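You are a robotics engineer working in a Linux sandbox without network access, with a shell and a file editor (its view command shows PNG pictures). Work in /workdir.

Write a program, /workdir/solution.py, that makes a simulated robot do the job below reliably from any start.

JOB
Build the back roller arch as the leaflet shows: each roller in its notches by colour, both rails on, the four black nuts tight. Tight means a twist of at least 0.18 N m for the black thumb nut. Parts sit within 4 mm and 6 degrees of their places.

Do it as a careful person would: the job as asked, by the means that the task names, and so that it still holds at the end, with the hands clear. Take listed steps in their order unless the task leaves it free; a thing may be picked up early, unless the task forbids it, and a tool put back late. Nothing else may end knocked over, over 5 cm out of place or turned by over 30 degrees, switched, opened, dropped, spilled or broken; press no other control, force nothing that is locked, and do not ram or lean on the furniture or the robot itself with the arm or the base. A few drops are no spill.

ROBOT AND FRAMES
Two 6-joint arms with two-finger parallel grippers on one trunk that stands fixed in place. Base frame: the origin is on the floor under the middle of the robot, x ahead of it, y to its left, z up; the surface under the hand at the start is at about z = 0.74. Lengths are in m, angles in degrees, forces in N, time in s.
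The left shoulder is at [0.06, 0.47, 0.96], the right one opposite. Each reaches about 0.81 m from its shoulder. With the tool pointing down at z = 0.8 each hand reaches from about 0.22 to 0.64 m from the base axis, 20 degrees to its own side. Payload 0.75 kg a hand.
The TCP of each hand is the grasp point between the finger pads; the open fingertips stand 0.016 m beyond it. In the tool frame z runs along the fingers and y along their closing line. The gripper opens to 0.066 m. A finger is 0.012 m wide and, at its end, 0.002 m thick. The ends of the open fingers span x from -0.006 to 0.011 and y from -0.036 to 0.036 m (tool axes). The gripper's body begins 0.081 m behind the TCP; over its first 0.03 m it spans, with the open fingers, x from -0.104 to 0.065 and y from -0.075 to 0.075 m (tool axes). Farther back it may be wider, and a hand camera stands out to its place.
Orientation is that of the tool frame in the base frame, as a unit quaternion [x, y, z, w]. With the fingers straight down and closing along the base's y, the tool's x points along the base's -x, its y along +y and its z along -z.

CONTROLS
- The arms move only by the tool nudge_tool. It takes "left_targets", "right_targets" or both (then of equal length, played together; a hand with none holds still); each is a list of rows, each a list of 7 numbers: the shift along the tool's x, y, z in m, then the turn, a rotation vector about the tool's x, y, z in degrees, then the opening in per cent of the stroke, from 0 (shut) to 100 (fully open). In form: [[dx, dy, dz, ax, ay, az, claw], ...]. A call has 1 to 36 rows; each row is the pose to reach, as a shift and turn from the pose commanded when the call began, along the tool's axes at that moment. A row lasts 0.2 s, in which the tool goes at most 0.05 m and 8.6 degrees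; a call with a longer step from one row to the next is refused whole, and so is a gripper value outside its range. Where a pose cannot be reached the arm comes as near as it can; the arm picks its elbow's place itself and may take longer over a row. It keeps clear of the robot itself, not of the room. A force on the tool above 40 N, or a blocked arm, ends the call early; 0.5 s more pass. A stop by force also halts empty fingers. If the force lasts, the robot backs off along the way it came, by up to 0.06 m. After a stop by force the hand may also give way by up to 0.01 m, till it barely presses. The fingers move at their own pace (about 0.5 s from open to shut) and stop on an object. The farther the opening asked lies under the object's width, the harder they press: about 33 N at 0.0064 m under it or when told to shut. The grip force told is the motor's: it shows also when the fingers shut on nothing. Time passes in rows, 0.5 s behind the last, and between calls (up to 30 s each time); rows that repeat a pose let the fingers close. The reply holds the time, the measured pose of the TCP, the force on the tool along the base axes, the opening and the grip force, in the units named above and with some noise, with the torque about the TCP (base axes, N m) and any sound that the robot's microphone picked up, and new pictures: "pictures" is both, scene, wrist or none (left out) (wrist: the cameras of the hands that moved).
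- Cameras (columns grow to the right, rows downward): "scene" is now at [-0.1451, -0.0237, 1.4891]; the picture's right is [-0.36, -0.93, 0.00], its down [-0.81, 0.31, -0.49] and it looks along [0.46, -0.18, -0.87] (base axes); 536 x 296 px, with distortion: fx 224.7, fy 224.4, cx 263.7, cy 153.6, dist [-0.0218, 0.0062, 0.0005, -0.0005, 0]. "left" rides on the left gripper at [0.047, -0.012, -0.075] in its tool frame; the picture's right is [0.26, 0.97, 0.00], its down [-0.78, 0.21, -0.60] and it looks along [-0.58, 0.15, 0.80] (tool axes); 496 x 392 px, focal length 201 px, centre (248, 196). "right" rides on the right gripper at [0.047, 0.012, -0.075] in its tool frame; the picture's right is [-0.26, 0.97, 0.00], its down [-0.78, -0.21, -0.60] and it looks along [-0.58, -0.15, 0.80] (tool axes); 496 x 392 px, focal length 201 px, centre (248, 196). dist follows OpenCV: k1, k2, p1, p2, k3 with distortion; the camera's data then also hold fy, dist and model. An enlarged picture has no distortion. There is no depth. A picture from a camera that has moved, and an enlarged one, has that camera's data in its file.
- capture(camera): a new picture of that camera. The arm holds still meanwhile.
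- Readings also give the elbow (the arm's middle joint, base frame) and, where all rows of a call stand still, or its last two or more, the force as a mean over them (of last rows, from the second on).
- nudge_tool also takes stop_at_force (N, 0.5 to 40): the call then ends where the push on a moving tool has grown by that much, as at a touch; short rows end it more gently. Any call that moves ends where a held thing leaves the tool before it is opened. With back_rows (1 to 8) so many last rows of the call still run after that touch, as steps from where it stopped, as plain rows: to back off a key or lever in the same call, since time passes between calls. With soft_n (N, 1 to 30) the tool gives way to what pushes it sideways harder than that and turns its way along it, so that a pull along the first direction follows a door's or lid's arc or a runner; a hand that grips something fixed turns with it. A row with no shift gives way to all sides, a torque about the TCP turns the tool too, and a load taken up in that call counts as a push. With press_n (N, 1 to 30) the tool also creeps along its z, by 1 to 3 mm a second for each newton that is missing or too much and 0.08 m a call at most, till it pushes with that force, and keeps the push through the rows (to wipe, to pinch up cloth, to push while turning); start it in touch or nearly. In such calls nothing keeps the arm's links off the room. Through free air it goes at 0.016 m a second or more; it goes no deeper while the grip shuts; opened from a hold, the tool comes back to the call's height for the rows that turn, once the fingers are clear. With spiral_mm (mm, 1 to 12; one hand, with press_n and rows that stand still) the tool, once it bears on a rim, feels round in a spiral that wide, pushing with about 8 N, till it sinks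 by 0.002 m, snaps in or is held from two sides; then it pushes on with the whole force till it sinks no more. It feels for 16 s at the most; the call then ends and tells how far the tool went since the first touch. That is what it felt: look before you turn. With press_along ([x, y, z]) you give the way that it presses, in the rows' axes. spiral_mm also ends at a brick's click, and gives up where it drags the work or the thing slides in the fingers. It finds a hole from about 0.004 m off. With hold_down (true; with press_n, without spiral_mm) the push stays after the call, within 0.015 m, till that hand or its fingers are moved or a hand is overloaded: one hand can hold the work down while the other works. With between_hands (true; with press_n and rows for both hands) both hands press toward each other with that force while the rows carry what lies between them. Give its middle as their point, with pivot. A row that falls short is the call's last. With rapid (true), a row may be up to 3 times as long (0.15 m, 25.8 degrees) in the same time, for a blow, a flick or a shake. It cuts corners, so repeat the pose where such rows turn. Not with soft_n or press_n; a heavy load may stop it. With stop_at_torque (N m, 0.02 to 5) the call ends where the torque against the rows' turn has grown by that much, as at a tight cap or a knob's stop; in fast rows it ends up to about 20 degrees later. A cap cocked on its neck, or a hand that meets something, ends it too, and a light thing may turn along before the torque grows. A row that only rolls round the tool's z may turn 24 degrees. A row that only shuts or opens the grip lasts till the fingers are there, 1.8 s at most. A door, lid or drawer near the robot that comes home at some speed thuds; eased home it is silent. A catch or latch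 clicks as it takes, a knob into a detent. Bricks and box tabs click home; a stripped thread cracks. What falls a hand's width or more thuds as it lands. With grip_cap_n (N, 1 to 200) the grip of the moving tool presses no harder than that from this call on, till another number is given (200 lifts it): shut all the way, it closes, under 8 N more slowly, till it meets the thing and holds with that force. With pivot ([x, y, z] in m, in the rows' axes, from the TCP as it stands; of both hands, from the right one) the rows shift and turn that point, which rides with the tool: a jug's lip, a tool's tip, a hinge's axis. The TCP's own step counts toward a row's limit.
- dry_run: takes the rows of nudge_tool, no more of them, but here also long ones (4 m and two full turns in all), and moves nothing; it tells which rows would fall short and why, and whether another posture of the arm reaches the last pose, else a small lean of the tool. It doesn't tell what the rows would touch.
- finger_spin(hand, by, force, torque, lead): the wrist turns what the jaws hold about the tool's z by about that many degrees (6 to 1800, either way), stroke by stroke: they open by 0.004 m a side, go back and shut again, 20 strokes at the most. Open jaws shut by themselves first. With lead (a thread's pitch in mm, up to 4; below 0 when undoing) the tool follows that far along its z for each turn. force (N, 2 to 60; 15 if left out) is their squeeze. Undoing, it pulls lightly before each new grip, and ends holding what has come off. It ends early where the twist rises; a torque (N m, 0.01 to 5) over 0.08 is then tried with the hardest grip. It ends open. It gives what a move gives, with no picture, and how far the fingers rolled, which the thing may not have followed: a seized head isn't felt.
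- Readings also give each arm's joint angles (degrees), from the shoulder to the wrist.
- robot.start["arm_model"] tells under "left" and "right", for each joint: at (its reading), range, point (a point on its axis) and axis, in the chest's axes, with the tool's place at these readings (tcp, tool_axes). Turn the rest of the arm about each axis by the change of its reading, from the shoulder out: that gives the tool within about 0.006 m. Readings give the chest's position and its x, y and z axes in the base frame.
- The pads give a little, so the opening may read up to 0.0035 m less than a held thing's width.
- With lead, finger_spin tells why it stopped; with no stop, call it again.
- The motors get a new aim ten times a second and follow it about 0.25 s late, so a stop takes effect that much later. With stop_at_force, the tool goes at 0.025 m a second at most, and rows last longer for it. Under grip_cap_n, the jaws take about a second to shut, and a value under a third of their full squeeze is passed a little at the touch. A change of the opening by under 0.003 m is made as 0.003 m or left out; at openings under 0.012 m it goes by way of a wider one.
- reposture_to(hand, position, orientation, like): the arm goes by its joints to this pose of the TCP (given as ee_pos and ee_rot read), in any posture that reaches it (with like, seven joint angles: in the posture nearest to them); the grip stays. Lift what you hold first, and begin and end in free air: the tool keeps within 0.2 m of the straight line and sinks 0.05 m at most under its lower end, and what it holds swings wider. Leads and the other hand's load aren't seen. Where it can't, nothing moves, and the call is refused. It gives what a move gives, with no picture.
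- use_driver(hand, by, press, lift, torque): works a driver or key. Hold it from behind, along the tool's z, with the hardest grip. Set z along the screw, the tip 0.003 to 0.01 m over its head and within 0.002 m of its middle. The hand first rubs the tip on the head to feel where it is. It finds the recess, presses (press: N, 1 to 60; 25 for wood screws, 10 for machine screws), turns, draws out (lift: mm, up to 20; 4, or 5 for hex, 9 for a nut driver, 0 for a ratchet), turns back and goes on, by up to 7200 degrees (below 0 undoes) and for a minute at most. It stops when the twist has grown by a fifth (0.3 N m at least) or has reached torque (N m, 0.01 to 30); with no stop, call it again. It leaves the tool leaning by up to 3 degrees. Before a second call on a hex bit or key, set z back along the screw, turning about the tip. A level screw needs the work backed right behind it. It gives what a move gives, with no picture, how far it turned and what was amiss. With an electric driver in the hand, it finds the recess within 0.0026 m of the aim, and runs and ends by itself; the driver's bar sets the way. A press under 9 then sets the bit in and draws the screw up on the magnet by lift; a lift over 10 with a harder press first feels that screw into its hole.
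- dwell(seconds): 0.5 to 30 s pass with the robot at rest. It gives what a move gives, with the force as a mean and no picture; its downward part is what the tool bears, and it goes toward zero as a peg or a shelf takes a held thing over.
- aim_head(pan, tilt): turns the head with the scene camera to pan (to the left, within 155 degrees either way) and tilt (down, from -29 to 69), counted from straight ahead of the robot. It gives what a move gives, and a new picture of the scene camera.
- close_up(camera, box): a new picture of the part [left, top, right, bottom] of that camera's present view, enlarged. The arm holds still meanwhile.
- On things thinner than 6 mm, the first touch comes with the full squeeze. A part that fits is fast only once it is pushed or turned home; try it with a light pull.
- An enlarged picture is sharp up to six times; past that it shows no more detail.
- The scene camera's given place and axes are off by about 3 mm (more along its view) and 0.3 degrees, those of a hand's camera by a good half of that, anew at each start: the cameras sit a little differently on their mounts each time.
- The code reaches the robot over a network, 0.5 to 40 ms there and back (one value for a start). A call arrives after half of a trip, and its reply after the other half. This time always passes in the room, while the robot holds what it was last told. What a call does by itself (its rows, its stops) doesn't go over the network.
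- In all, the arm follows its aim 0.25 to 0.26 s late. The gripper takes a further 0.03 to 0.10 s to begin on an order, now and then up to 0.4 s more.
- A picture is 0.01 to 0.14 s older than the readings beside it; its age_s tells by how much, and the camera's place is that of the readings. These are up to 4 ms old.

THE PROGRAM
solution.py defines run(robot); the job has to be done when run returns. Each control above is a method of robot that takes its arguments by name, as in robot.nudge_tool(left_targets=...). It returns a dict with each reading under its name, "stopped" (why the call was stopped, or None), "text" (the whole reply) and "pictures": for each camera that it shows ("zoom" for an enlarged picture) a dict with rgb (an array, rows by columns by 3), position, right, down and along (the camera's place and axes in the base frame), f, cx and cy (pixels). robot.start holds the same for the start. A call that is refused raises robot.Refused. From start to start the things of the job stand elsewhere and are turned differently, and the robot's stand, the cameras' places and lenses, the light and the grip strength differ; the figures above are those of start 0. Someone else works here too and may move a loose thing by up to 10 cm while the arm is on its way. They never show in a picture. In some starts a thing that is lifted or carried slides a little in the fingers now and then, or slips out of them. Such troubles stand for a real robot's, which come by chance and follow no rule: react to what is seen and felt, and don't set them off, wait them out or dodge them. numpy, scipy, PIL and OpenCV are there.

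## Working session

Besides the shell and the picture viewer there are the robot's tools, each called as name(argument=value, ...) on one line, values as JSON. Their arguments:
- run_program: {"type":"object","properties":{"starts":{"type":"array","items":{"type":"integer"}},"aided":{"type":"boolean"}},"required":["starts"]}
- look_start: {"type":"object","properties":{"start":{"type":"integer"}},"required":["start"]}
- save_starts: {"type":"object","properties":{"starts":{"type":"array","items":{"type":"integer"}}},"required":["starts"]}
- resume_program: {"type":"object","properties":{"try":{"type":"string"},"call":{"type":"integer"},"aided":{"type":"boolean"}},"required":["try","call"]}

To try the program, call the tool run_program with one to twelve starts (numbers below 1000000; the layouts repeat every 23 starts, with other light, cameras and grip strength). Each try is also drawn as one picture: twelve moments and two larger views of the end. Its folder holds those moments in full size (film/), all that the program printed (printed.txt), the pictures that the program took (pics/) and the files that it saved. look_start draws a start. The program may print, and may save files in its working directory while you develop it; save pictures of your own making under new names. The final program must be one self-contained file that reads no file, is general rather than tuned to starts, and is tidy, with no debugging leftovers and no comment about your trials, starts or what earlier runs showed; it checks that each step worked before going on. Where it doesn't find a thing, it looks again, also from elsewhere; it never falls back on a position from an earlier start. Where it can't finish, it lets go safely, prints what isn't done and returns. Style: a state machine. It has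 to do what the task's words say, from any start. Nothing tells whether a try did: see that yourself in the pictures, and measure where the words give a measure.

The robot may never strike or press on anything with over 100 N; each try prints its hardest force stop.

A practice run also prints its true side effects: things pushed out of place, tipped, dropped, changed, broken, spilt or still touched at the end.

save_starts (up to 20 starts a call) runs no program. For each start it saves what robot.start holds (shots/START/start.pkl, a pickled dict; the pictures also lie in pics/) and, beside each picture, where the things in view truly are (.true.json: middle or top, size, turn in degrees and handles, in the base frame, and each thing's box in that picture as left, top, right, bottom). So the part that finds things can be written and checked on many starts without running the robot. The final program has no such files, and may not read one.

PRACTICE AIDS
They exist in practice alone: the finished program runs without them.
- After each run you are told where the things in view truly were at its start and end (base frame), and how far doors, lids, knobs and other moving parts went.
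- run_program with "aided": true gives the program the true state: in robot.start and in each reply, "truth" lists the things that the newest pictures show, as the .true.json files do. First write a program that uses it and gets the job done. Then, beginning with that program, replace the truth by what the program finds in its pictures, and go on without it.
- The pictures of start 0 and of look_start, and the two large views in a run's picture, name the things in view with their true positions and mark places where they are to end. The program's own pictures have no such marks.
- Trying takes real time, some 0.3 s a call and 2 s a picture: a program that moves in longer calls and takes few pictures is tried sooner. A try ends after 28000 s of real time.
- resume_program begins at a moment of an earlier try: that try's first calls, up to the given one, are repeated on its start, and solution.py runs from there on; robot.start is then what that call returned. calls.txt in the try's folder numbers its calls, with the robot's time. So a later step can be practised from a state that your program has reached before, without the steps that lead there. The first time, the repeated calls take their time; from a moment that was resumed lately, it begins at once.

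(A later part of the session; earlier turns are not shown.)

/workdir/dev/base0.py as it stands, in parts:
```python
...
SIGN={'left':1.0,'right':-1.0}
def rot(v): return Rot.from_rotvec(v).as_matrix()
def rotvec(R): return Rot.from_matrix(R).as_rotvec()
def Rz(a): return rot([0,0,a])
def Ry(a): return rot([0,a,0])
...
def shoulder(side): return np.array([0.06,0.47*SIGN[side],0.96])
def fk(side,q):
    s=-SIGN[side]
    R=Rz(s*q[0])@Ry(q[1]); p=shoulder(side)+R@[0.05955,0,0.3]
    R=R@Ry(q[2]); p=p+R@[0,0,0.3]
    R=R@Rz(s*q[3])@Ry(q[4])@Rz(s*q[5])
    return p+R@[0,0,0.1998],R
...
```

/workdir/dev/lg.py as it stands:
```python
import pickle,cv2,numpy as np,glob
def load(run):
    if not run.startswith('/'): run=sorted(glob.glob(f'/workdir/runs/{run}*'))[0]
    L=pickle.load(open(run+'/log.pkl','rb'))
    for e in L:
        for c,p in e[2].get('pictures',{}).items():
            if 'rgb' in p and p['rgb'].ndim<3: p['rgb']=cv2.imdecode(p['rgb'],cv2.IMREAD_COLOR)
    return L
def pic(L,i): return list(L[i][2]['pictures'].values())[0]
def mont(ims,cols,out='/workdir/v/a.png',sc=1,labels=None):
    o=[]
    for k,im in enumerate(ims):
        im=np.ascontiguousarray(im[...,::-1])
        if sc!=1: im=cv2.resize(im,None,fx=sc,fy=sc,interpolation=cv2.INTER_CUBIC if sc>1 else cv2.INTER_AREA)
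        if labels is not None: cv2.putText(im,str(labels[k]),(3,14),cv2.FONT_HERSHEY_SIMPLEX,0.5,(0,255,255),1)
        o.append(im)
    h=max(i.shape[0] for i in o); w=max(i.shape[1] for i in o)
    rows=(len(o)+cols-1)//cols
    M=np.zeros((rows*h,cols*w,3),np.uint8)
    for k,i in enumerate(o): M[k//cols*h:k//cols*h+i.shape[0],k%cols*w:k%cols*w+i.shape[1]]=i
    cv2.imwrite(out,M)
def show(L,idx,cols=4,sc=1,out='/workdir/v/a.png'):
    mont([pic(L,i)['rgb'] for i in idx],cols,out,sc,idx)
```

run_program(starts=[0,5])

```text
start 0: the program ran to its end; ended at 386 s after 343 calls; force stops 0; side effects: none; picture: runs/007_start0/film.png
truly, at the start (base frame, m): roller frame middle [0.52, -0.115, 0.771], turned -90.0 degrees; beige roller middle [0.367, -0.099, 0.768], turned -91.0 degrees; teal roller middle [0.364, -0.267, 0.768], turned -91.0 degrees; black roller middle [0.369, 0.013, 0.768], turned -91.0 degrees; black roller middle [0.365, -0.211, 0.768], turned -91.0 degrees; teal roller middle [0.368, -0.043, 0.768], turned -91.0 degrees; beige roller middle [0.366, -0.155, 0.768], turned -91.0 degrees; curved keeper rail middle [0.519, 0.103, 0.765], turned 0.0 degrees; curved keeper rail middle [0.52, -0.376, 0.765], turned 0.0 degrees; black thumb nut middle [0.35, 0.156, 0.747], turned 55.0 degrees; black thumb nut middle [0.471, 0.152, 0.747], turned -51.0 degrees; black thumb nut middle [0.334, -0.442, 0.747], turned -178.0 degrees; black thumb nut middle [0.44, -0.33, 0.747], turned 2.0 degrees; ribbed roller rest middle [0.366, -0.127, 0.745], turned -91.0 degrees; green plug middle [0.405, -0.518, 0.747], turned -90.0 degrees; yellow plug middle [0.37, -0.518, 0.747], turned -90.0 degrees
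truly, at the end (base frame, m): roller frame middle [0.543, -0.107, 0.771], turned -85.0 degrees; beige roller middle [0.367, -0.093, 0.77], turned -85.0 degrees; teal roller middle [0.448, -0.22, 0.768], turned -172.0 degrees; black roller middle [0.369, 0.013, 0.768], turned -91.0 degrees; black roller middle [0.409, -0.165, 0.767], turned -83.0 degrees; teal roller middle [0.368, -0.043, 0.768], turned -91.0 degrees; beige roller middle [0.381, -0.135, 0.771], turned -84.0 degrees; curved keeper rail middle [0.519, 0.103, 0.765], turned 0.0 degrees; curved keeper rail middle [0.52, -0.376, 0.765], turned 0.0 degrees; black thumb nut middle [0.35, 0.156, 0.747], turned 55.0 degrees; black thumb nut middle [0.471, 0.152, 0.747], turned -51.0 degrees; black thumb nut middle [0.334, -0.442, 0.747], turned -178.0 degrees; black thumb nut middle [0.44, -0.33, 0.747], turned 2.0 degrees; ribbed roller rest middle [0.367, -0.126, 0.745], turned -91.0 degrees; roller arch leaflet middle [0.847, -0.115, 0.873], turned -87.0 degrees; red plug middle [0.475, -0.518, 0.747], turned -90.0 degrees
 0.5029, 1.25] | right_ee_pos: [0.4944, -0.2534, 0.8534] | right_ee_rot: [0.0, 1.0, -0.005, -0.009] | right_contact_force: [-3.9, -1.7, 0.9] | right_torque: [-0.05, 0.05, 0.05] | right_finger_gap: 0.066 | right_finger_force: 0.0 | right_joint angles: [26.5, 33.7, 0.0, 80.6, 0.0, 66.9, 26.5] | right_elbow: [0.2529, -0.374, 1.1769] | chest position: [-0.0001, -0.0001, 0.96] | chest axes: [[1.0, 0.0, 0.0], [0.0, 1.0, 0.0], [0.0, 0.0, 1.0]] | head pan, tilt: [-21.0, 60.3]
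0319, 0.5029, 1.25] | right_ee_pos: [0.3577, -0.3028, 0.8512] | right_ee_rot: [-0.003, 1.0, -0.008, -0.01] | right_contact_force: [4.2, 0.6, -2.0] | right_torque: [-0.09, 0.05, 0.03] | right_finger_gap: 0.066 | right_finger_force: 0.0 | right_joint angles: [29.4, 11.2, 0.0, 118.6, -0.3, 51.7, 29.2] | right_elbow: [0.1612, -0.413, 1.2429] | chest position: [-0.0001, -0.0001, 0.96] | chest axes: [[1.0, 0.0, 0.0], [0.0, 1.0, 0.0], [0.0, 0.0, 1.0]] | head pan, tilt: [-21.0, 60.3]
19, 0.5029, 1.25] | right_ee_pos: [0.5586, -0.1242, 0.8708] | right_ee_rot: [0.498, 0.863, 0.077, 0.037] | right_contact_force: [-6.9, -4.8, -1.0] | right_torque: [0.06, -0.06, 0.02] | right_finger_gap: 0.066 | right_finger_force: 0.0 | right_joint angles: [34.8, 52.3, 0.0, 43.1, 0.0, 74.7, 94.6] | right_elbow: [0.285, -0.314, 1.0962] | chest position: [-0.0001, -0.0001, 0.96] | chest axes: [[1.0, 0.0, 0.0], [0.0, 1.0, 0.0], [0.0, 0.0, 1.0]] | head pan, tilt: [-21.0, 60.3]

start 5: the program ran to its end; ended at 385 s after 343 calls; force stops 0; side effects: none; picture: runs/007_start5/film.png
truly, at the start (base frame, m): roller frame middle [0.599, 0.038, 0.771], turned -100.0 degrees; beige roller middle [0.406, 0.075, 0.768], turned -95.0 degrees; teal roller middle [0.391, -0.092, 0.768], turned -95.0 degrees; black roller middle [0.416, 0.187, 0.768], turned -95.0 degrees; black roller middle [0.396, -0.036, 0.768], turned -95.0 degrees; teal roller middle [0.411, 0.131, 0.768], turned -95.0 degrees; beige roller middle [0.401, 0.019, 0.768], turned -95.0 degrees; curved keeper rail middle [0.496, 0.256, 0.765], turned 0.0 degrees; curved keeper rail middle [0.523, -0.19, 0.765], turned 0.0 degrees; black thumb nut middle [0.357, 0.301, 0.747], turned 148.0 degrees; black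 thumb nut middle [0.617, 0.311, 0.747], turned 122.0 degrees; black thumb nut middle [0.582, -0.231, 0.747], turned -50.0 degrees; ribbed roller rest middle [0.404, 0.047, 0.745], turned -95.0 degrees; blue plug middle [0.335, -0.368, 0.747], turned -90.0 degrees; yellow plug middle [0.37, -0.368, 0.747], turned -90.0 degrees; green plug middle [0.405, -0.368, 0.747], turned -90.0 degrees
truly, at the end (base frame, m): roller frame middle [0.599, 0.038, 0.771], turned -100.0 degrees; beige roller middle [0.406, 0.075, 0.768], turned -95.0 degrees; teal roller middle [0.391, -0.092, 0.768], turned -95.0 degrees; black roller middle [0.416, 0.187, 0.768], turned -95.0 degrees; black roller middle [0.396, -0.036, 0.768], turned -95.0 degrees; teal roller middle [0.411, 0.131, 0.768], turned -95.0 degrees; beige roller middle [0.401, 0.019, 0.768], turned -95.0 degrees; curved keeper rail middle [0.496, 0.256, 0.765], turned 0.0 degrees; curved keeper rail middle [0.523, -0.19, 0.765], turned 0.0 degrees; black thumb nut middle [0.357, 0.301, 0.747], turned 148.0 degrees; black thumb nut middle [0.617, 0.311, 0.747], turned 122.0 degrees; black thumb nut middle [0.471, -0.285, 0.747], turned 65.0 degrees; black thumb nut middle [0.582, -0.231, 0.747], turned -50.0 degrees; ribbed roller rest middle [0.404, 0.047, 0.745], turned -95.0 degrees; roller arch leaflet middle [0.824, -0.017, 0.873], turned -91.0 degrees; red plug middle [0.475, -0.368, 0.747], turned -90.0 degrees
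2, 0.5029, 1.2502] | right_ee_pos: [0.4994, -0.2525, 0.8572] | right_ee_rot: [0.004, 1.0, -0.003, -0.004] | right_contact_force: [0.4, 0.0, 1.9] | right_torque: [-0.05, 0.05, -0.01] | right_finger_gap: 0.066 | right_finger_force: 0.0 | right_joint angles: [26.4, 33.8, 0.0, 79.5, -0.1, 67.1, 26.9] | right_elbow: [0.2539, -0.3741, 1.1761] | chest position: [-0.0001, 0.0001, 0.9599] | chest axes: [[1.0, 0.0, 0.0], [0.0, 1.0, 0.0], [0.0, 0.0, 1.0]] | head pan, tilt: [-10.8, 55.9]
, 0.5043, 1.2501] | right_ee_pos: [0.3579, -0.3023, 0.8517] | right_ee_rot: [0.0, 1.0, -0.006, -0.011] | right_contact_force: [3.3, 2.3, -1.8] | right_torque: [-0.13, 0.05, 0.03] | right_finger_gap: 0.066 | right_finger_force: 0.0 | right_joint angles: [29.3, 11.1, 0.0, 118.6, 0.1, 51.8, 29.2] | right_elbow: [0.1612, -0.4131, 1.243] | chest position: [-0.0001, 0.0001, 0.9599] | chest axes: [[1.0, 0.0, 0.0], [0.0, 1.0, 0.0], [0.0, 0.0, 1.0]] | head pan, tilt: [-10.8, 55.9]
5043, 1.2501] | right_ee_pos: [0.5584, -0.1238, 0.8706] | right_ee_rot: [0.497, 0.864, 0.076, 0.036] | right_contact_force: [-7.3, -4.5, -1.4] | right_torque: [0.04, -0.11, -0.01] | right_finger_gap: 0.066 | right_finger_force: 0.1 | right_joint angles: [34.8, 52.7, 0.0, 42.5, 0.1, 75.2, 94.5] | right_elbow: [0.2862, -0.3133, 1.095] | chest position: [-0.0001, 0.0001, 0.9599] | chest axes: [[1.0, 0.0, 0.0], [0.0, 1.0, 0.0], [0.0, 0.0, 1.0]] | head pan, tilt: [-10.8, 55.9]
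```

```bash
cd /workdir/dev; cat > an3.py <<'E'
import sys
from lg import *
import base0 as B
from base0 import Rot
from scipy.optimize import least_squares
def getq(r,side):
    q0=np.radians(np.delete(r[side+'_joint angles'],2));pe=np.array(r[side+'_ee_pos']);Re=Rot.from_quat(r[side+'_ee_rot']).as_matrix()
    def f(q):
        p,R=B.fk(side,q);el=B.shoulder(side)+B.Rz(-B.SIGN[side]*q[0])@B.Ry(q[1])@[.05955,0,.3]
        return np.r_[(p-pe)/1e-4,B.rotvec(R@Re.T)/1e-3,(q-q0)/6e-4,(el-r[side+'_elbow'])/1e-4]
    return least_squares(f,q0,method='lm').x
def ik(side,p,R,q0):
    def f(q):
        a,Ra=B.fk(side,q);return np.r_[a-p,B.rotvec(Ra@R.T)*.2]
    return least_squares(f,q0,method='lm').x
def jac(side,q):
    p,R=B.fk(side,q);J=[]
    for j in range(6):
        a,Ra=B.fk(side,q+np.eye(6)[j]*1e-6);J.append(np.r_[a-p,B.rotvec(Ra@R.T)]/1e-6)
    return np.array(J).T
def trace(L,side='right'):
    out=[];pc=None
    for n,kw,r in L:
        if n=='reposture_to': pc=np.array(kw['position']);Rc=Rot.from_quat(kw['orientation']).as_matrix()
        if pc is None or side+'_ee_pos' not in r: continue
        if n=='nudge_tool' and side+'_targets' in kw:
            w=kw[side+'_targets'][-1];pc=pc+Rc@w[:3];Rc=Rc@B.rot(np.radians(w[3:6]))
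        q=getq(r,side);qc=ik(side,pc,Rc,q);tau=jac(side,q).T@np.r_[r[side+'_contact_force'],r[side+'_torque']]
        out.append((n,r['t'],q,qc,tau,np.array(r[side+'_ee_pos']),pc))
    return out
if __name__=='__main__':
    np.set_printoptions(precision=2,suppress=True,linewidth=200,formatter={'float':lambda x:'%6.2f'%x})
    T=trace(load(sys.argv[1]));q0=T[0][2]
    for n,t,q,qc,tau,p,pc in T[:62]: print(n[:5],'%5.1f'%t,np.degrees(q-q0),np.degrees(qc-q),tau,(p-pc)*1000)
E
python3 an3.py 007_start0
```

```text
repos   4.5 [  0.00   0.00   0.00   0.00   0.00   0.00] [  0.07  -0.03  -1.30  -0.00   0.18   0.07] [  0.16   0.08   1.20  -0.00   0.92  -0.05] [ -5.60  -3.40  -6.60]
dwell   5.5 [  0.03   0.19  -0.22  -0.01   0.03   0.01] [  0.04  -0.22  -1.07   0.01   0.15   0.06] [ -0.24   0.27   1.48  -0.13   1.07  -0.04] [ -5.10  -3.00  -6.80]
dwell   7.0 [  0.03   0.19  -0.25  -0.01  -0.02   0.01] [  0.04  -0.22  -1.04   0.01   0.20   0.06] [ -0.21  -0.04   0.95  -0.10   0.78  -0.01] [ -4.90  -2.90  -6.70]
dwell  10.5 [  0.03   0.23  -0.33   0.01  -0.04   0.01] [  0.04  -0.26  -0.96  -0.01   0.22   0.06] [  0.12   0.30   1.04   0.02   0.73  -0.01] [ -4.50  -2.60  -6.70]
dwell  21.0 [  0.03   0.34  -0.48   0.01  -0.08   0.01] [  0.04  -0.37  -0.81  -0.01   0.26   0.06] [  0.35  -0.18   0.35   0.11   0.36   0.00] [ -3.70  -2.20  -7.00]
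nudge  21.7 [  0.02   0.34  -0.54   0.03   0.06  -0.07] [  0.05  -0.60  -0.96  -0.03   0.56   0.14] [ -0.21   0.21   1.38  -0.10   0.91  -0.01] [ -3.90  -2.30  -9.70]
nudge  22.5 [  0.02   0.35  -0.81   0.01   0.67  -0.07] [  0.05  -0.84  -0.90  -0.01   0.39   0.14] [ -0.29   0.60   1.07  -0.13   0.49  -0.02] [ -4.40  -2.70 -11.50]
nudge  23.3 [  0.04   0.36  -1.31   0.01   1.33   0.04] [  0.03  -1.08  -0.62  -0.01   0.17   0.03] [ -0.52   1.24   1.29  -0.20   0.39  -0.03] [ -4.10  -2.30 -12.20]
nudge  24.0 [  0.03   0.36  -1.51   0.00   1.75   0.04] [  0.04  -1.30  -0.65  -0.00   0.20   0.03] [ -0.53   0.63   0.89  -0.18   0.31   0.01] [ -4.40  -2.50 -14.20]
nudge  24.7 [  0.03   0.35  -1.76   0.03   2.15   0.04] [  0.04  -1.50  -0.62  -0.03   0.25   0.03] [ -0.29   0.92   0.86  -0.09   0.18   0.01] [ -4.30  -2.40 -15.80]
nudge  25.4 [  0.03   0.35  -1.93   0.03   2.56   0.04] [  0.04  -1.72  -0.69  -0.03   0.29   0.03] [  0.44   1.10   0.86   0.20   0.12  -0.01] [ -4.80  -2.60 -18.00]
dwell  27.9 [  0.03   0.29  -2.03   0.00   2.62   0.04] [  0.04  -1.66  -0.59  -0.01   0.23   0.03] [ -0.08   0.73   0.48  -0.02  -0.02  -0.03] [ -4.30  -2.50 -17.10]
nudge  28.6 [  0.03   0.26  -2.00   0.01   2.45   0.04] [  0.04  -1.42  -0.38  -0.02  -0.05   0.03] [ -0.40   0.50  -0.23  -0.09  -0.31   0.03] [ -3.90  -2.30 -14.00]
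nudge  29.3 [  0.05   0.26  -1.95   0.03   1.99   0.04] [  0.02  -1.20  -0.20  -0.03  -0.04   0.03] [ -0.10  -0.44  -1.46  -0.03  -0.87   0.01] [ -2.80  -1.40 -11.30]
nudge  30.0 [  0.05   0.25  -1.72   0.00   1.46   0.04] [  0.02  -0.97  -0.21  -0.01   0.04   0.02] [ -0.20  -0.10  -0.87  -0.07  -0.58  -0.00] [ -2.30  -1.30  -9.30]
nudge  30.7 [  0.04   0.26  -1.63  -0.00   1.13   0.04] [  0.03  -0.75  -0.08   0.00  -0.07   0.03] [ -0.06  -0.10  -0.71  -0.01  -0.46   0.02] [ -1.60  -1.10  -6.90]
nudge  31.4 [  0.04   0.24  -1.14   0.01   0.62   0.04] [  0.03  -0.50  -0.36  -0.01  -0.01   0.03] [  0.46  -0.94  -0.82   0.19  -0.18  -0.00] [ -2.50  -1.50  -6.00]
nudge  32.2 [  0.04   0.25  -0.63   0.00  -0.07   0.04] [  0.03  -0.28  -0.67  -0.00   0.25   0.03] [ -0.10  -0.46  -0.46   0.00  -0.06   0.01] [ -2.90  -1.70  -5.60]
dwell  34.7 [  0.05   0.26  -0.56  -0.01  -0.09   0.04] [  0.03  -0.29  -0.74   0.01   0.27   0.02] [ -0.20  -0.29  -0.33  -0.07  -0.07  -0.04] [ -3.10  -1.80  -6.10]
nudge  35.4 [  0.03   0.36  -0.55   0.02  -0.31   0.04] [  0.04  -0.15  -0.55  -0.02   0.06   0.03] [ -0.28  -0.78  -0.31  -0.06   0.17   0.02] [ -2.60  -1.60  -4.00]
nudge  36.1 [  0.00   0.49  -0.52   0.04  -0.67   0.03] [  0.07  -0.04  -0.39  -0.04  -0.02   0.04] [  0.13  -0.94  -0.70   0.07  -0.04   0.02] [ -1.90  -1.30  -2.20]
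nudge  36.8 [  0.06   0.68  -0.20  -0.06  -1.16   0.13] [  0.01   0.02  -0.52   0.06   0.04  -0.06] [ -0.13  -0.97  -0.46  -0.04   0.12  -0.00] [ -2.30  -1.70  -2.40]
nudge  37.5 [ -0.01   1.05  -0.19   0.01  -1.45   0.10] [  0.08  -0.10  -0.35  -0.02  -0.10  -0.03] [ -0.16  -0.50  -0.31   0.01   0.06   0.03] [ -2.10  -1.60  -2.40]
nudge  38.2 [  0.05   1.33  -0.05  -0.02  -1.96   0.12] [  0.02  -0.13  -0.31   0.01  -0.02  -0.05] [ -0.00  -1.12  -0.65   0.04   0.04  -0.02] [ -1.80  -1.20  -2.50]
nudge  38.9 [  0.00   1.79  -0.02  -0.00  -2.29   0.10] [  0.07  -0.33  -0.18   0.00  -0.12  -0.04] [  0.41  -0.96  -0.32   0.18   0.22   0.01] [ -1.70  -1.40  -3.80]
dwell  41.4 [  0.01   1.80   0.07   0.00  -2.40   0.11] [  0.06  -0.34  -0.27  -0.00  -0.00  -0.04] [  0.10  -0.56  -0.10   0.02   0.22  -0.01] [ -1.80  -1.40  -4.30]
nudge  42.1 [  0.06   1.83   0.05  -0.04  -2.20   0.12] [  0.01  -0.63  -0.41   0.04   0.22  -0.06] [ -0.11   0.24   0.50  -0.00   0.21  -0.00] [ -2.40  -1.60  -7.40]
nudge  42.9 [  0.06   1.86   0.05  -0.05  -1.78   0.12] [  0.02  -0.91  -0.59   0.05   0.23  -0.06] [  0.13   0.11   0.49   0.02   0.25  -0.02] [ -3.80  -2.40 -10.70]
nudge  43.6 [  0.05   1.85  -0.03  -0.04  -1.29   0.05] [  0.02  -1.15  -0.69   0.04   0.17   0.02] [  0.06   0.29   0.56   0.06   0.23   0.03] [ -4.80  -2.90 -13.20]
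nudge  44.3 [  0.06   1.85  -0.28  -0.04  -0.84   0.05] [  0.01  -1.39  -0.62   0.04   0.15   0.02] [  0.07   0.94   0.99   0.05   0.30   0.02] [ -5.00  -2.90 -14.90]
nudge  45.0 [  0.06   1.85  -0.29  -0.04  -0.56   0.05] [  0.01  -1.64  -0.81   0.04   0.30   0.02] [  0.00   0.90   0.25   0.00  -0.29   0.00] [ -5.80  -3.30 -17.90]
nudge  45.7 [  0.08   1.84  -0.32  -0.02  -0.18   0.05] [ -0.01  -1.87  -0.98   0.02   0.36   0.01] [ -0.04   1.47   0.38  -0.02  -0.42  -0.02] [ -7.00  -3.60 -20.60]
dwell  48.2 [  0.02   1.77  -0.41   0.03  -0.07   0.03] [  0.05  -1.79  -0.88  -0.03   0.25   0.03] [  0.18   1.01  -0.09   0.07  -0.55  -0.03] [ -6.70  -3.50 -19.50]
nudge  48.9 [  0.01   1.76  -1.20   0.01   0.26   0.00] [ -0.10  -1.29  -0.98  -0.02   0.31  -0.09] [  0.46   0.44   0.61   0.19   0.22   0.02] [ -6.60  -2.20 -15.70]
nudge  49.6 [ -0.02   1.76  -1.94  -0.03   0.62  -0.11] [ -0.22  -0.78  -1.15   0.03   0.35  -0.14] [ -0.39   0.33   0.83  -0.09   0.42   0.01] [ -6.70  -1.30 -12.30]
nudge  50.3 [ -0.29   1.78  -2.91   0.03   1.05  -0.40] [ -0.10  -0.29  -1.10  -0.03   0.33   0.01] [ -0.06   0.67   1.51  -0.01   0.80   0.02] [ -5.40  -1.40  -7.80]
nudge  51.0 [ -0.40   2.03  -3.63   0.04   1.35  -0.51] [ -0.14  -0.02  -1.32  -0.04   0.44  -0.04] [ -0.18   0.45   1.61  -0.08   1.01   0.00] [ -5.80  -1.10  -6.50]
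nudge  51.8 [ -0.41   2.59  -4.79  -0.04   1.90  -0.58] [ -0.28  -0.05  -1.11   0.04   0.31  -0.12] [  0.06   0.33   1.55   0.01   1.00  -0.08] [ -5.40  -0.10  -6.00]
nudge  52.5 [ -0.70   3.23  -5.95  -0.02   2.55  -0.80] [ -0.14  -0.17  -0.90   0.02   0.09  -0.04] [ -0.28   0.41   1.55  -0.13   0.98  -0.01] [ -4.90  -1.10  -5.80]
dwell  55.0 [ -0.74   3.25  -6.01  -0.04   2.55  -0.88] [ -0.10  -0.18  -0.84   0.04   0.09   0.04] [  0.17   0.38   1.22   0.12   0.77   0.05] [ -4.40  -1.40  -5.70]
nudge  55.7 [ -0.74   3.26  -5.64  -0.01   2.40  -0.89] [  0.05  -0.73  -0.25   0.01  -0.19   0.19] [  0.33  -0.57  -0.86   0.15  -0.37  -0.00] [ -2.70  -1.90  -7.70]
nudge  56.4 [ -0.73   3.23  -4.96  -0.02   1.94  -0.78] [  0.19  -1.22   0.01   0.02  -0.15   0.23] [  0.06  -0.60  -1.29   0.02  -0.70  -0.01] [ -1.70  -2.80 -10.50]
nudge  57.1 [ -0.65   3.22  -4.29   0.01   1.65  -0.58] [  0.26  -1.73   0.27  -0.01  -0.27   0.19] [  0.29  -0.54  -1.76   0.10  -1.05  -0.01] [ -1.50  -3.10 -13.60]
nudge  57.8 [ -0.40   3.11  -3.23  -0.02   1.19  -0.40] [  0.16  -2.13   0.13   0.01  -0.21   0.15] [  0.14   0.05  -1.68   0.01  -1.26  -0.02] [ -2.90  -3.00 -17.90]
nudge  58.5 [ -0.37   2.46  -2.10  -0.01   0.72  -0.29] [  0.29  -1.99  -0.09   0.00  -0.15   0.20] [ -0.06  -0.34  -1.78  -0.02  -1.16  -0.03] [ -3.20  -4.30 -17.40]
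nudge  59.2 [ -0.11   1.80  -0.96  -0.03   0.23  -0.07] [  0.18  -1.82  -0.33   0.03  -0.05   0.14] [ -0.24   0.00  -1.74  -0.09  -1.25   0.01] [ -4.10  -4.00 -17.10]
dwell  61.7 [ -0.10   1.76  -0.95  -0.04   0.26  -0.10] [  0.17  -1.79  -0.34   0.04  -0.08   0.16] [ -0.21   0.14  -1.53  -0.10  -1.16   0.00] [ -4.30  -4.00 -16.80]
nudge  62.5 [  0.04   1.35  -0.09  -0.01  -0.22   0.12] [  0.19  -1.87  -0.32   0.01   0.01   0.11] [ -0.31  -0.24  -2.02  -0.12  -1.38   0.01] [ -4.10  -3.90 -17.40]
nudge  63.2 [  0.16   0.93   0.71  -0.07  -0.68   0.23] [  0.23  -1.95  -0.25   0.07   0.10   0.15] [  0.07  -0.41  -1.80   0.02  -1.11  -0.03] [ -3.30  -4.00 -17.80]
nudge  63.9 [  0.37   0.70   1.20  -0.07  -0.85   0.43] [  0.17  -2.20   0.12   0.07  -0.11   0.11] [ -0.25   0.09  -1.63  -0.08  -1.21  -0.02] [ -2.70  -3.20 -17.80]
nudge  64.6 [  0.46   0.24   2.06  -0.07  -1.28   0.53] [  0.25  -2.22   0.11   0.07  -0.05   0.18] [ -0.04   0.17  -1.60  -0.03  -1.19   0.02] [ -2.20  -3.70 -18.10]
nudge  65.3 [  0.80  -0.44   3.03  -0.04  -1.56   0.84] [  0.07  -2.02  -0.02   0.04  -0.13   0.03] [ -0.35  -0.39  -1.57  -0.17  -0.92  -0.02] [ -3.60  -2.50 -16.80]
nudge  66.0 [  0.99  -0.96   3.97  -0.11  -2.05   1.04] [  0.05  -1.97  -0.13   0.11  -0.00  -0.00] [ -0.12  -0.06  -1.89  -0.05  -1.31   0.01] [ -3.60  -2.90 -16.90]
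dwell  68.5 [  1.02  -1.08   4.11  -0.10  -2.15   1.02] [  0.02  -1.85  -0.27   0.10   0.10   0.02] [  0.23   0.09  -1.55   0.08  -1.12   0.00] [ -4.00  -2.60 -16.40]
nudge  69.2 [  1.03  -1.07   3.85  -0.10  -2.15   1.02] [ -0.16  -1.39  -0.84   0.09   0.46  -0.15] [ -0.13   0.48   0.54  -0.01   0.14   0.03] [ -5.70  -1.80 -15.40]
nudge  69.9 [  0.86  -1.12   3.17  -0.03  -1.90   0.79] [ -0.15  -0.86  -1.00   0.03   0.57  -0.08] [  0.18   0.80   1.51   0.07   0.72   0.02] [ -5.30  -1.20 -12.00]
nudge  70.6 [  0.75  -1.13   2.38  -0.10  -1.47   0.69] [ -0.20  -0.37  -1.06   0.10   0.51  -0.15] [ -0.28   0.26   1.55  -0.09   0.99  -0.01] [ -5.00  -1.00  -8.20]
nudge  71.3 [  0.54  -0.77   1.43  -0.07  -0.94   0.52] [ -0.15  -0.25  -0.98   0.06   0.36  -0.14] [  0.16   0.44   1.78   0.07   1.09  -0.01] [ -4.80  -1.10  -6.60]
nudge  72.1 [  0.42  -0.18   0.52  -0.04  -0.64   0.38] [ -0.20  -0.34  -0.93   0.04   0.43  -0.16] [  0.26   0.73   1.81   0.10   0.99  -0.01] [ -4.70  -0.40  -7.20]
nudge  72.9 [  0.26   0.37  -0.37  -0.05  -0.26   0.22] [ -0.19  -0.40  -0.92   0.05   0.44  -0.15] [  0.76   0.45   1.28   0.29   0.69  -0.01] [ -4.50  -0.80  -7.70]
dwell  75.4 [  0.25   0.42  -0.63  -0.06  -0.16   0.22] [ -0.18  -0.45  -0.67   0.06   0.34  -0.15] [  0.46   0.14   1.32   0.22   0.89   0.03] [ -3.50  -0.40  -7.10]
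nudge  76.1 [  0.26   0.45  -0.74  -0.12  -0.07   0.33] [  0.12  -0.23  -1.00   0.12   0.45   0.05] [ -0.25   0.40   1.78  -0.08   1.12  -0.00] [ -3.20  -3.30  -6.80]
```

View /workdir/runs/007_start0/film.png

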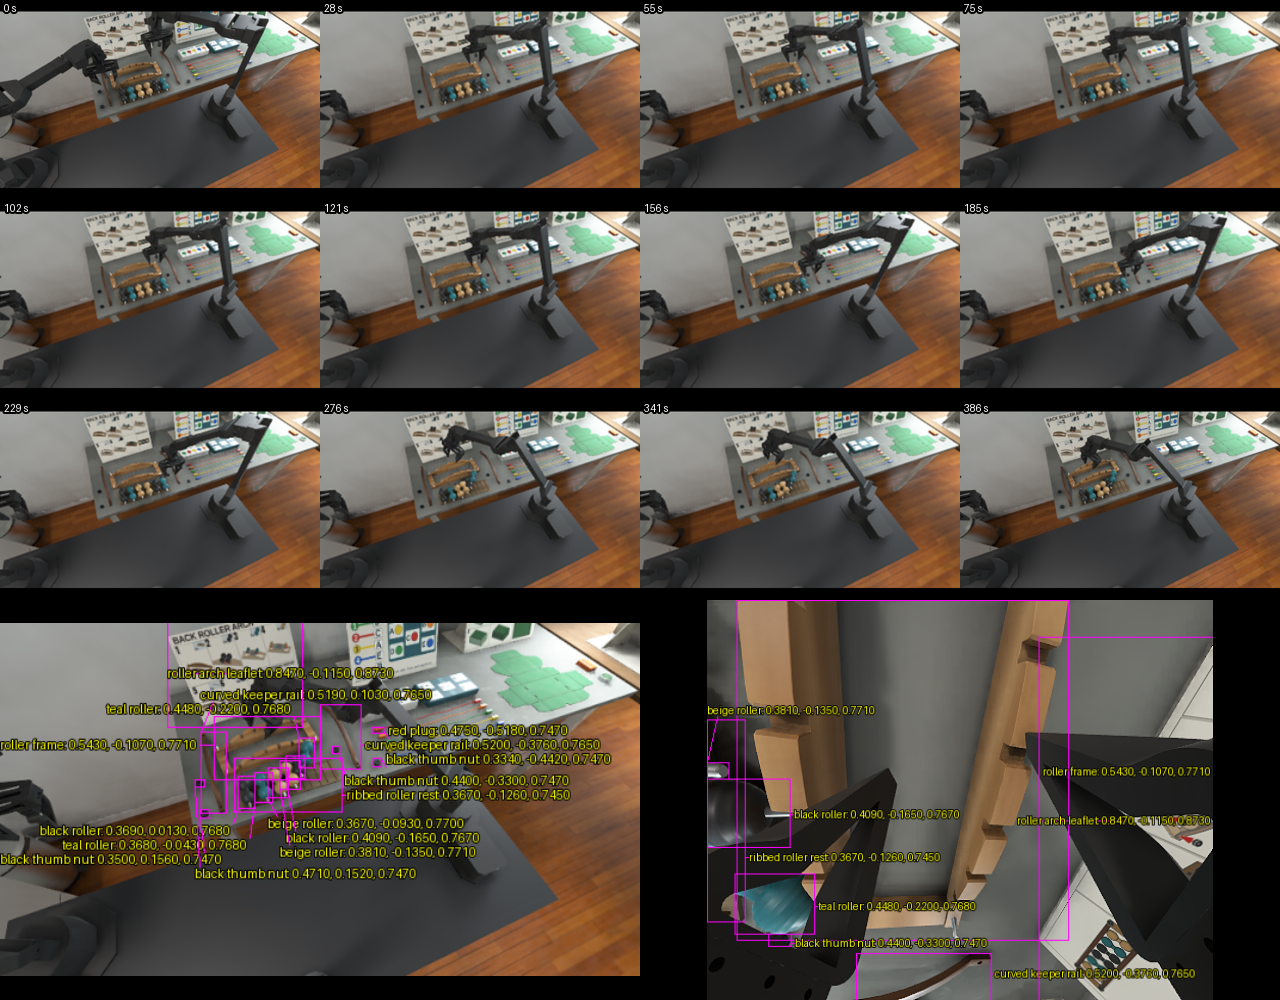

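```bash
cd /workdir/dev; python3 - <<'E'
from an3 import *
np.set_printoptions(precision=2,suppress=True,linewidth=200,formatter={'float':lambda x:'%6.2f'%x})
for run in ['007_start0','007_start5']:
    L=load(run);T=trace(L)
    for n,kw,r in L:
        ex=[k for k in r if k not in L[0][2] and 'allow' not in k]
        if ex or r['stopped']: print(r['t'],r['stopped'],{k:r[k] for k in ex})
    st=[i for i,t in enumerate(T) if t[0].startswith('repos')]+[len(T)]
    for a,b in zip(st,st[1:]):
        E=np.degrees([t[3]-t[2] for t in T[a:b]]);dq=np.degrees(np.diff([t[2] for t in T[a:b]],axis=0));E=E[1:]
        print(run,np.degrees(T[a][2]),'minz',min(t[5][2] for t in T[a:b]))
        for nm,sg in [('+',1),('-',-1)]:
            print(nm,np.array([np.mean(E[sg*dq[:,j]>.15,j]) for j in range(6)]),np.array([np.std(E[sg*dq[:,j]>.15,j]) for j in range(6)]))
E
```

```text
5.5 None {'left_mean force': [2.62, -1.38, 0.56], 'right_mean force': [-3.88, -2.24, 0.44]}
7.0 None {'left_mean force': [2.3, -0.89, 0.27], 'right_mean force': [-4.21, -2.01, 0.91]}
10.5 None {'left_mean force': [1.79, -0.97, 0.4], 'right_mean force': [-3.19, -1.74, 0.64]}
21.0 None {'left_mean force': [1.41, -0.64, 0.05], 'right_mean force': [-2.26, -1.15, 0.63]}
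27.9 None {'left_mean force': [0.8, -0.35, -0.28], 'right_mean force': [-0.5, -0.24, -1.88]}
34.7 None {'left_mean force': [0.83, -0.24, 0.03], 'right_mean force': [1.19, 0.57, 1.08]}
41.4 None {'left_mean force': [0.66, -0.28, -0.03], 'right_mean force': [-0.59, -0.27, 1.48]}
48.2 None {'left_mean force': [0.47, -0.32, -0.15], 'right_mean force': [0.67, 0.46, -2.53]}
55.0 None {'left_mean force': [0.47, -0.25, 0.04], 'right_mean force': [-4.68, -2.17, 0.23]}
61.7 None {'left_mean force': [0.26, -0.26, 0.06], 'right_mean force': [5.57, 2.59, -1.52]}
68.5 None {'left_mean force': [0.28, -0.13, 0.16], 'right_mean force': [5.58, 2.5, -1.63]}
75.4 None {'left_mean force': [0.24, 0.11, -0.07], 'right_mean force': [-4.55, -2.23, 0.11]}
82.1 None {'left_mean force': [0.19, -0.12, -0.11], 'right_mean force': [-4.62, -2.67, 0.23]}
88.9 None {'left_mean force': [0.03, 0.0, -0.14], 'right_mean force': [5.23, 2.66, -1.17]}
95.7 None {'left_mean force': [0.08, 0.04, 0.17], 'right_mean force': [5.43, 2.65, -1.53]}
102.5 None {'left_mean force': [0.23, 0.01, -0.05], 'right_mean force': [-3.01, -1.58, -0.36]}
132.7 None {'left_mean force': [0.22, 0.2, -0.13], 'right_mean force': [3.68, 1.95, -1.39]}
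134.2 None {'left_mean force': [0.24, -0.13, 0.0], 'right_mean force': [3.38, 1.66, -1.64]}
137.7 None {'left_mean force': [0.16, 0.08, -0.01], 'right_mean force': [2.78, 1.51, -1.9]}
148.2 None {'left_mean force': [0.05, -0.06, 0.13], 'right_mean force': [2.34, 1.09, -1.44]}
155.0 None {'left_mean force': [0.08, 0.18, 0.04], 'right_mean force': [0.34, 0.21, -2.8]}
161.7 None {'left_mean force': [0.02, -0.08, 0.0], 'right_mean force': [0.28, -0.18, 1.84]}
168.5 None {'left_mean force': [0.02, 0.13, -0.14], 'right_mean force': [0.12, 0.14, 1.7]}
175.3 None {'left_mean force': [-0.1, -0.01, 0.18], 'right_mean force': [0.29, 0.39, -2.87]}
182.1 None {'left_mean force': [0.14, -0.12, -0.08], 'right_mean force': [-2.9, -1.44, 0.27]}
188.8 None {'left_mean force': [0.13, 0.11, 0.05], 'right_mean force': [3.64, 1.76, -1.35]}
195.6 None {'left_mean force': [0.01, -0.11, -0.03], 'right_mean force': [3.45, 1.78, -1.55]}
202.3 None {'left_mean force': [-0.24, -0.06, 0.1], 'right_mean force': [-2.68, -1.4, 0.19]}
209.1 None {'left_mean force': [0.12, -0.05, -0.07], 'right_mean force': [-2.64, -1.84, 0.13]}
215.9 None {'left_mean force': [0.07, 0.0, -0.03], 'right_mean force': [3.54, 2.4, -1.48]}
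222.7 None {'left_mean force': [-0.02, 0.16, 0.07], 'right_mean force': [3.47, 2.08, -1.3]}
229.4 None {'left_mean force': [-0.03, 0.01, 0.02], 'right_mean force': [-2.58, -1.68, 0.25]}
260.6 None {'left_mean force': [0.06, 0.12, 0.07], 'right_mean force': [-6.96, -5.21, -0.52]}
262.1 None {'left_mean force': [-0.24, -0.31, 0.09], 'right_mean force': [-6.23, -4.9, -0.19]}
265.6 None {'left_mean force': [-0.05, -0.08, -0.01], 'right_mean force': [-5.43, -3.93, -0.26]}
276.1 None {'left_mean force': [0.06, -0.07, -0.03], 'right_mean force': [-3.72, -2.74, 0.04]}
282.9 None {'left_mean force': [-0.09, -0.17, 0.1], 'right_mean force': [-3.56, -2.67, -1.22]}
289.7 None {'left_mean force': [-0.12, 0.12, -0.06], 'right_mean force': [1.65, 1.0, 1.16]}
296.4 None {'left_mean force': [0.02, -0.17, 0.13], 'right_mean force': [0.3, 0.09, 1.53]}
303.3 None {'left_mean force': [0.03, 0.16, 0.12], 'right_mean force': [-2.72, -1.88, -1.31]}
310.1 None {'left_mean force': [-0.14, -0.03, 0.19], 'right_mean force': [-7.59, -4.83, -0.49]}
317.0 None {'left_mean force': [0.15, 0.0, 0.16], 'right_mean force': [9.01, 6.07, -0.9]}
323.8 None {'left_mean force': [-0.03, -0.06, -0.05], 'right_mean force': [8.01, 5.42, -1.05]}
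330.6 None {'left_mean force': [-0.02, -0.02, -0.01], 'right_mean force': [-6.88, -4.68, -0.16]}
337.4 None {'left_mean force': [-0.18, -0.17, -0.19], 'right_mean force': [-7.12, -5.31, -0.44]}
344.2 None {'left_mean force': [0.14, -0.09, 0.13], 'right_mean force': [8.85, 6.51, -0.91]}
351.2 None {'left_mean force': [0.07, 0.03, 0.07], 'right_mean force': [3.59, 2.64, -1.8]}
357.9 None {'left_mean force': [-0.08, -0.04, 0.09], 'right_mean force': [-6.65, -4.83, -0.46]}
007_start0 [ 26.49  33.65  80.63   0.00  66.86  26.50] minz 0.8054
+ [  0.21  -0.22  -0.11   0.16   0.23   0.18] [  0.07   0.12   0.22   0.12   0.20   0.12]
- [ -0.14  -1.99  -0.87  -0.13  -0.10  -0.09] [  0.07   0.10   0.20   0.17   0.17   0.11]
007_start0 [ 29.43  11.12 118.67  -0.27  51.73  29.21] minz 0.7731
+ [  0.24  -0.16   0.07   0.11   0.14   0.10] [  0.14   0.14   0.19   0.10   0.22   0.22]
- [ -0.19  -1.43  -0.63  -0.17  -0.20  -0.21] [  0.11   0.19   0.12   0.15   0.18   0.19]
007_start0 [ 34.75  52.33  43.12  -0.01  74.69  94.63] minz 0.8005
+ [  0.15  -0.51   0.05   0.11  -0.00   0.03] [  0.09   0.17   0.41   0.15   0.20   0.13]
- [ -0.19  -2.40  -0.72  -0.10  -0.33  -0.24] [  0.07   0.35   0.32   0.10   0.22   0.10]
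4.2 None {'left_mean force': [1.97, -1.03, 0.04], 'right_mean force': [0.33, 0.33, 1.61]}
5.7 None {'left_mean force': [1.78, -0.92, 0.39], 'right_mean force': [0.01, -0.13, 1.28]}
9.2 None {'left_mean force': [1.35, -0.9, 0.16], 'right_mean force': [0.11, -0.01, 1.22]}
19.7 None {'left_mean force': [1.08, -0.54, -0.06], 'right_mean force': [-0.4, -0.24, 0.98]}
26.5 None {'left_mean force': [0.66, -0.56, -0.07], 'right_mean force': [0.53, 0.21, -2.71]}
33.2 None {'left_mean force': [0.58, -0.37, -0.05], 'right_mean force': [0.35, 0.01, 1.58]}
40.0 None {'left_mean force': [0.53, -0.43, -0.11], 'right_mean force': [0.3, 0.15, 1.5]}
46.8 None {'left_mean force': [0.49, -0.17, -0.08], 'right_mean force': [0.34, 0.18, -2.48]}
53.6 None {'left_mean force': [0.2, -0.37, -0.02], 'right_mean force': [-4.98, -2.19, 0.15]}
60.4 None {'left_mean force': [0.21, -0.26, 0.04], 'right_mean force': [5.75, 2.82, -1.48]}
67.2 None {'left_mean force': [0.14, -0.22, 0.04], 'right_mean force': [5.24, 2.5, -1.65]}
73.9 None {'left_mean force': [0.08, -0.03, -0.18], 'right_mean force': [-4.3, -2.14, 0.32]}
80.7 None {'left_mean force': [0.11, -0.08, -0.19], 'right_mean force': [-4.48, -2.52, 0.16]}
87.5 None {'left_mean force': [0.09, -0.08, -0.11], 'right_mean force': [5.24, 2.88, -1.19]}
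94.3 None {'left_mean force': [0.1, -0.06, 0.03], 'right_mean force': [4.71, 2.48, -1.55]}
101.0 None {'left_mean force': [0.1, -0.11, 0.0], 'right_mean force': [-3.82, -1.93, -0.1]}
131.3 None {'left_mean force': [0.26, 0.04, -0.15], 'right_mean force': [3.88, 2.01, -1.56]}
132.8 None {'left_mean force': [0.04, 0.18, 0.02], 'right_mean force': [3.63, 1.77, -1.51]}
136.3 None {'left_mean force': [0.05, -0.08, 0.06], 'right_mean force': [3.1, 1.67, -1.44]}
146.8 None {'left_mean force': [-0.05, -0.01, 0.02], 'right_mean force': [2.2, 1.17, -1.22]}
153.6 None {'left_mean force': [0.09, -0.2, 0.14], 'right_mean force': [0.15, -0.13, -2.77]}
160.4 None {'left_mean force': [0.18, -0.04, -0.02], 'right_mean force': [0.29, 0.02, 1.7]}
167.2 None {'left_mean force': [-0.01, 0.06, -0.06], 'right_mean force': [0.6, 0.03, 1.63]}
174.0 None {'left_mean force': [0.1, 0.05, 0.0], 'right_mean force': [0.37, 0.36, -2.9]}
180.8 None {'left_mean force': [0.07, -0.08, 0.08], 'right_mean force': [-2.97, -1.55, 0.23]}
187.5 None {'left_mean force': [-0.14, -0.07, 0.01], 'right_mean force': [3.63, 1.84, -1.26]}
194.3 None {'left_mean force': [0.12, 0.02, 0.1], 'right_mean force': [3.45, 1.94, -1.29]}
201.1 None {'left_mean force': [-0.07, 0.05, 0.28], 'right_mean force': [-2.96, -1.28, 0.22]}
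207.9 None {'left_mean force': [0.11, 0.06, -0.02], 'right_mean force': [-2.63, -1.94, 0.08]}
214.7 None {'left_mean force': [0.0, -0.15, -0.09], 'right_mean force': [3.46, 2.22, -1.39]}
221.4 None {'left_mean force': [-0.08, 0.05, 0.03], 'right_mean force': [3.36, 1.87, -1.38]}
228.2 None {'left_mean force': [-0.2, 0.18, -0.08], 'right_mean force': [-2.65, -1.69, 0.14]}
259.7 None {'left_mean force': [0.02, -0.21, -0.11], 'right_mean force': [-5.93, -3.85, -0.14]}
261.2 None {'left_mean force': [0.13, 0.05, 0.09], 'right_mean force': [-5.55, -4.01, -0.5]}
264.7 None {'left_mean force': [0.06, 0.05, -0.04], 'right_mean force': [-4.93, -3.58, 0.07]}
275.2 None {'left_mean force': [-0.04, 0.02, 0.01], 'right_mean force': [-3.29, -2.4, 0.13]}
281.9 None {'left_mean force': [0.27, 0.08, 0.26], 'right_mean force': [-4.3, -2.69, -1.02]}
288.7 None {'left_mean force': [-0.06, -0.08, 0.05], 'right_mean force': [2.12, 1.36, 1.09]}
295.5 None {'left_mean force': [0.04, -0.01, 0.16], 'right_mean force': [0.57, 0.27, 1.57]}
302.4 None {'left_mean force': [-0.01, 0.03, -0.09], 'right_mean force': [-1.71, -1.01, -0.77]}
309.4 None {'left_mean force': [0.05, -0.09, 0.03], 'right_mean force': [-7.47, -4.8, -0.48]}
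316.2 None {'left_mean force': [0.04, -0.09, 0.2], 'right_mean force': [8.93, 6.21, -0.67]}
323.0 None {'left_mean force': [0.0, -0.03, -0.04], 'right_mean force': [7.71, 5.47, -0.86]}
329.8 None {'left_mean force': [-0.13, 0.06, 0.06], 'right_mean force': [-6.67, -4.67, -0.35]}
336.6 None {'left_mean force': [-0.11, -0.23, -0.09], 'right_mean force': [-7.07, -5.39, -0.41]}
343.4 None {'left_mean force': [0.03, 0.09, -0.01], 'right_mean force': [8.46, 6.06, -0.79]}
350.3 None {'left_mean force': [0.17, -0.19, 0.15], 'right_mean force': [5.93, 4.14, -1.23]}
357.0 None {'left_mean force': [0.05, 0.14, -0.12], 'right_mean force': [-6.75, -4.54, -0.66]}
007_start5 [ 26.37  33.83  79.54  -0.09  67.11  26.89] minz 0.8062
+ [  0.18  -0.27  -0.10   0.19   0.26   0.08] [  0.06   0.07   0.13   0.06   0.17   0.10]
- [ -0.13  -1.91  -0.89  -0.17  -0.07  -0.18] [  0.08   0.08   0.23   0.13   0.14   0.17]
007_start5 [ 29.32  11.08 118.60   0.10  51.79  29.22] minz 0.7728
+ [  0.21  -0.14   0.03   0.09   0.22   0.28] [  0.12   0.08   0.12   0.10   0.10   0.16]
- [ -0.11  -1.35  -0.78  -0.08  -0.14  -0.02] [  0.06   0.12   0.07   0.14   0.12   0.11]
007_start5 [ 34.75  52.66  42.51   0.09  75.20  94.51] minz 0.7989
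+ [  0.14  -0.52   0.01   0.13  -0.03   0.24] [  0.07   0.28   0.30   0.11   0.25   0.13]
- [ -0.13  -2.23  -0.71  -0.16  -0.27  -0.05] [  0.04   0.28   0.40   0.09   0.25   0.13]
```

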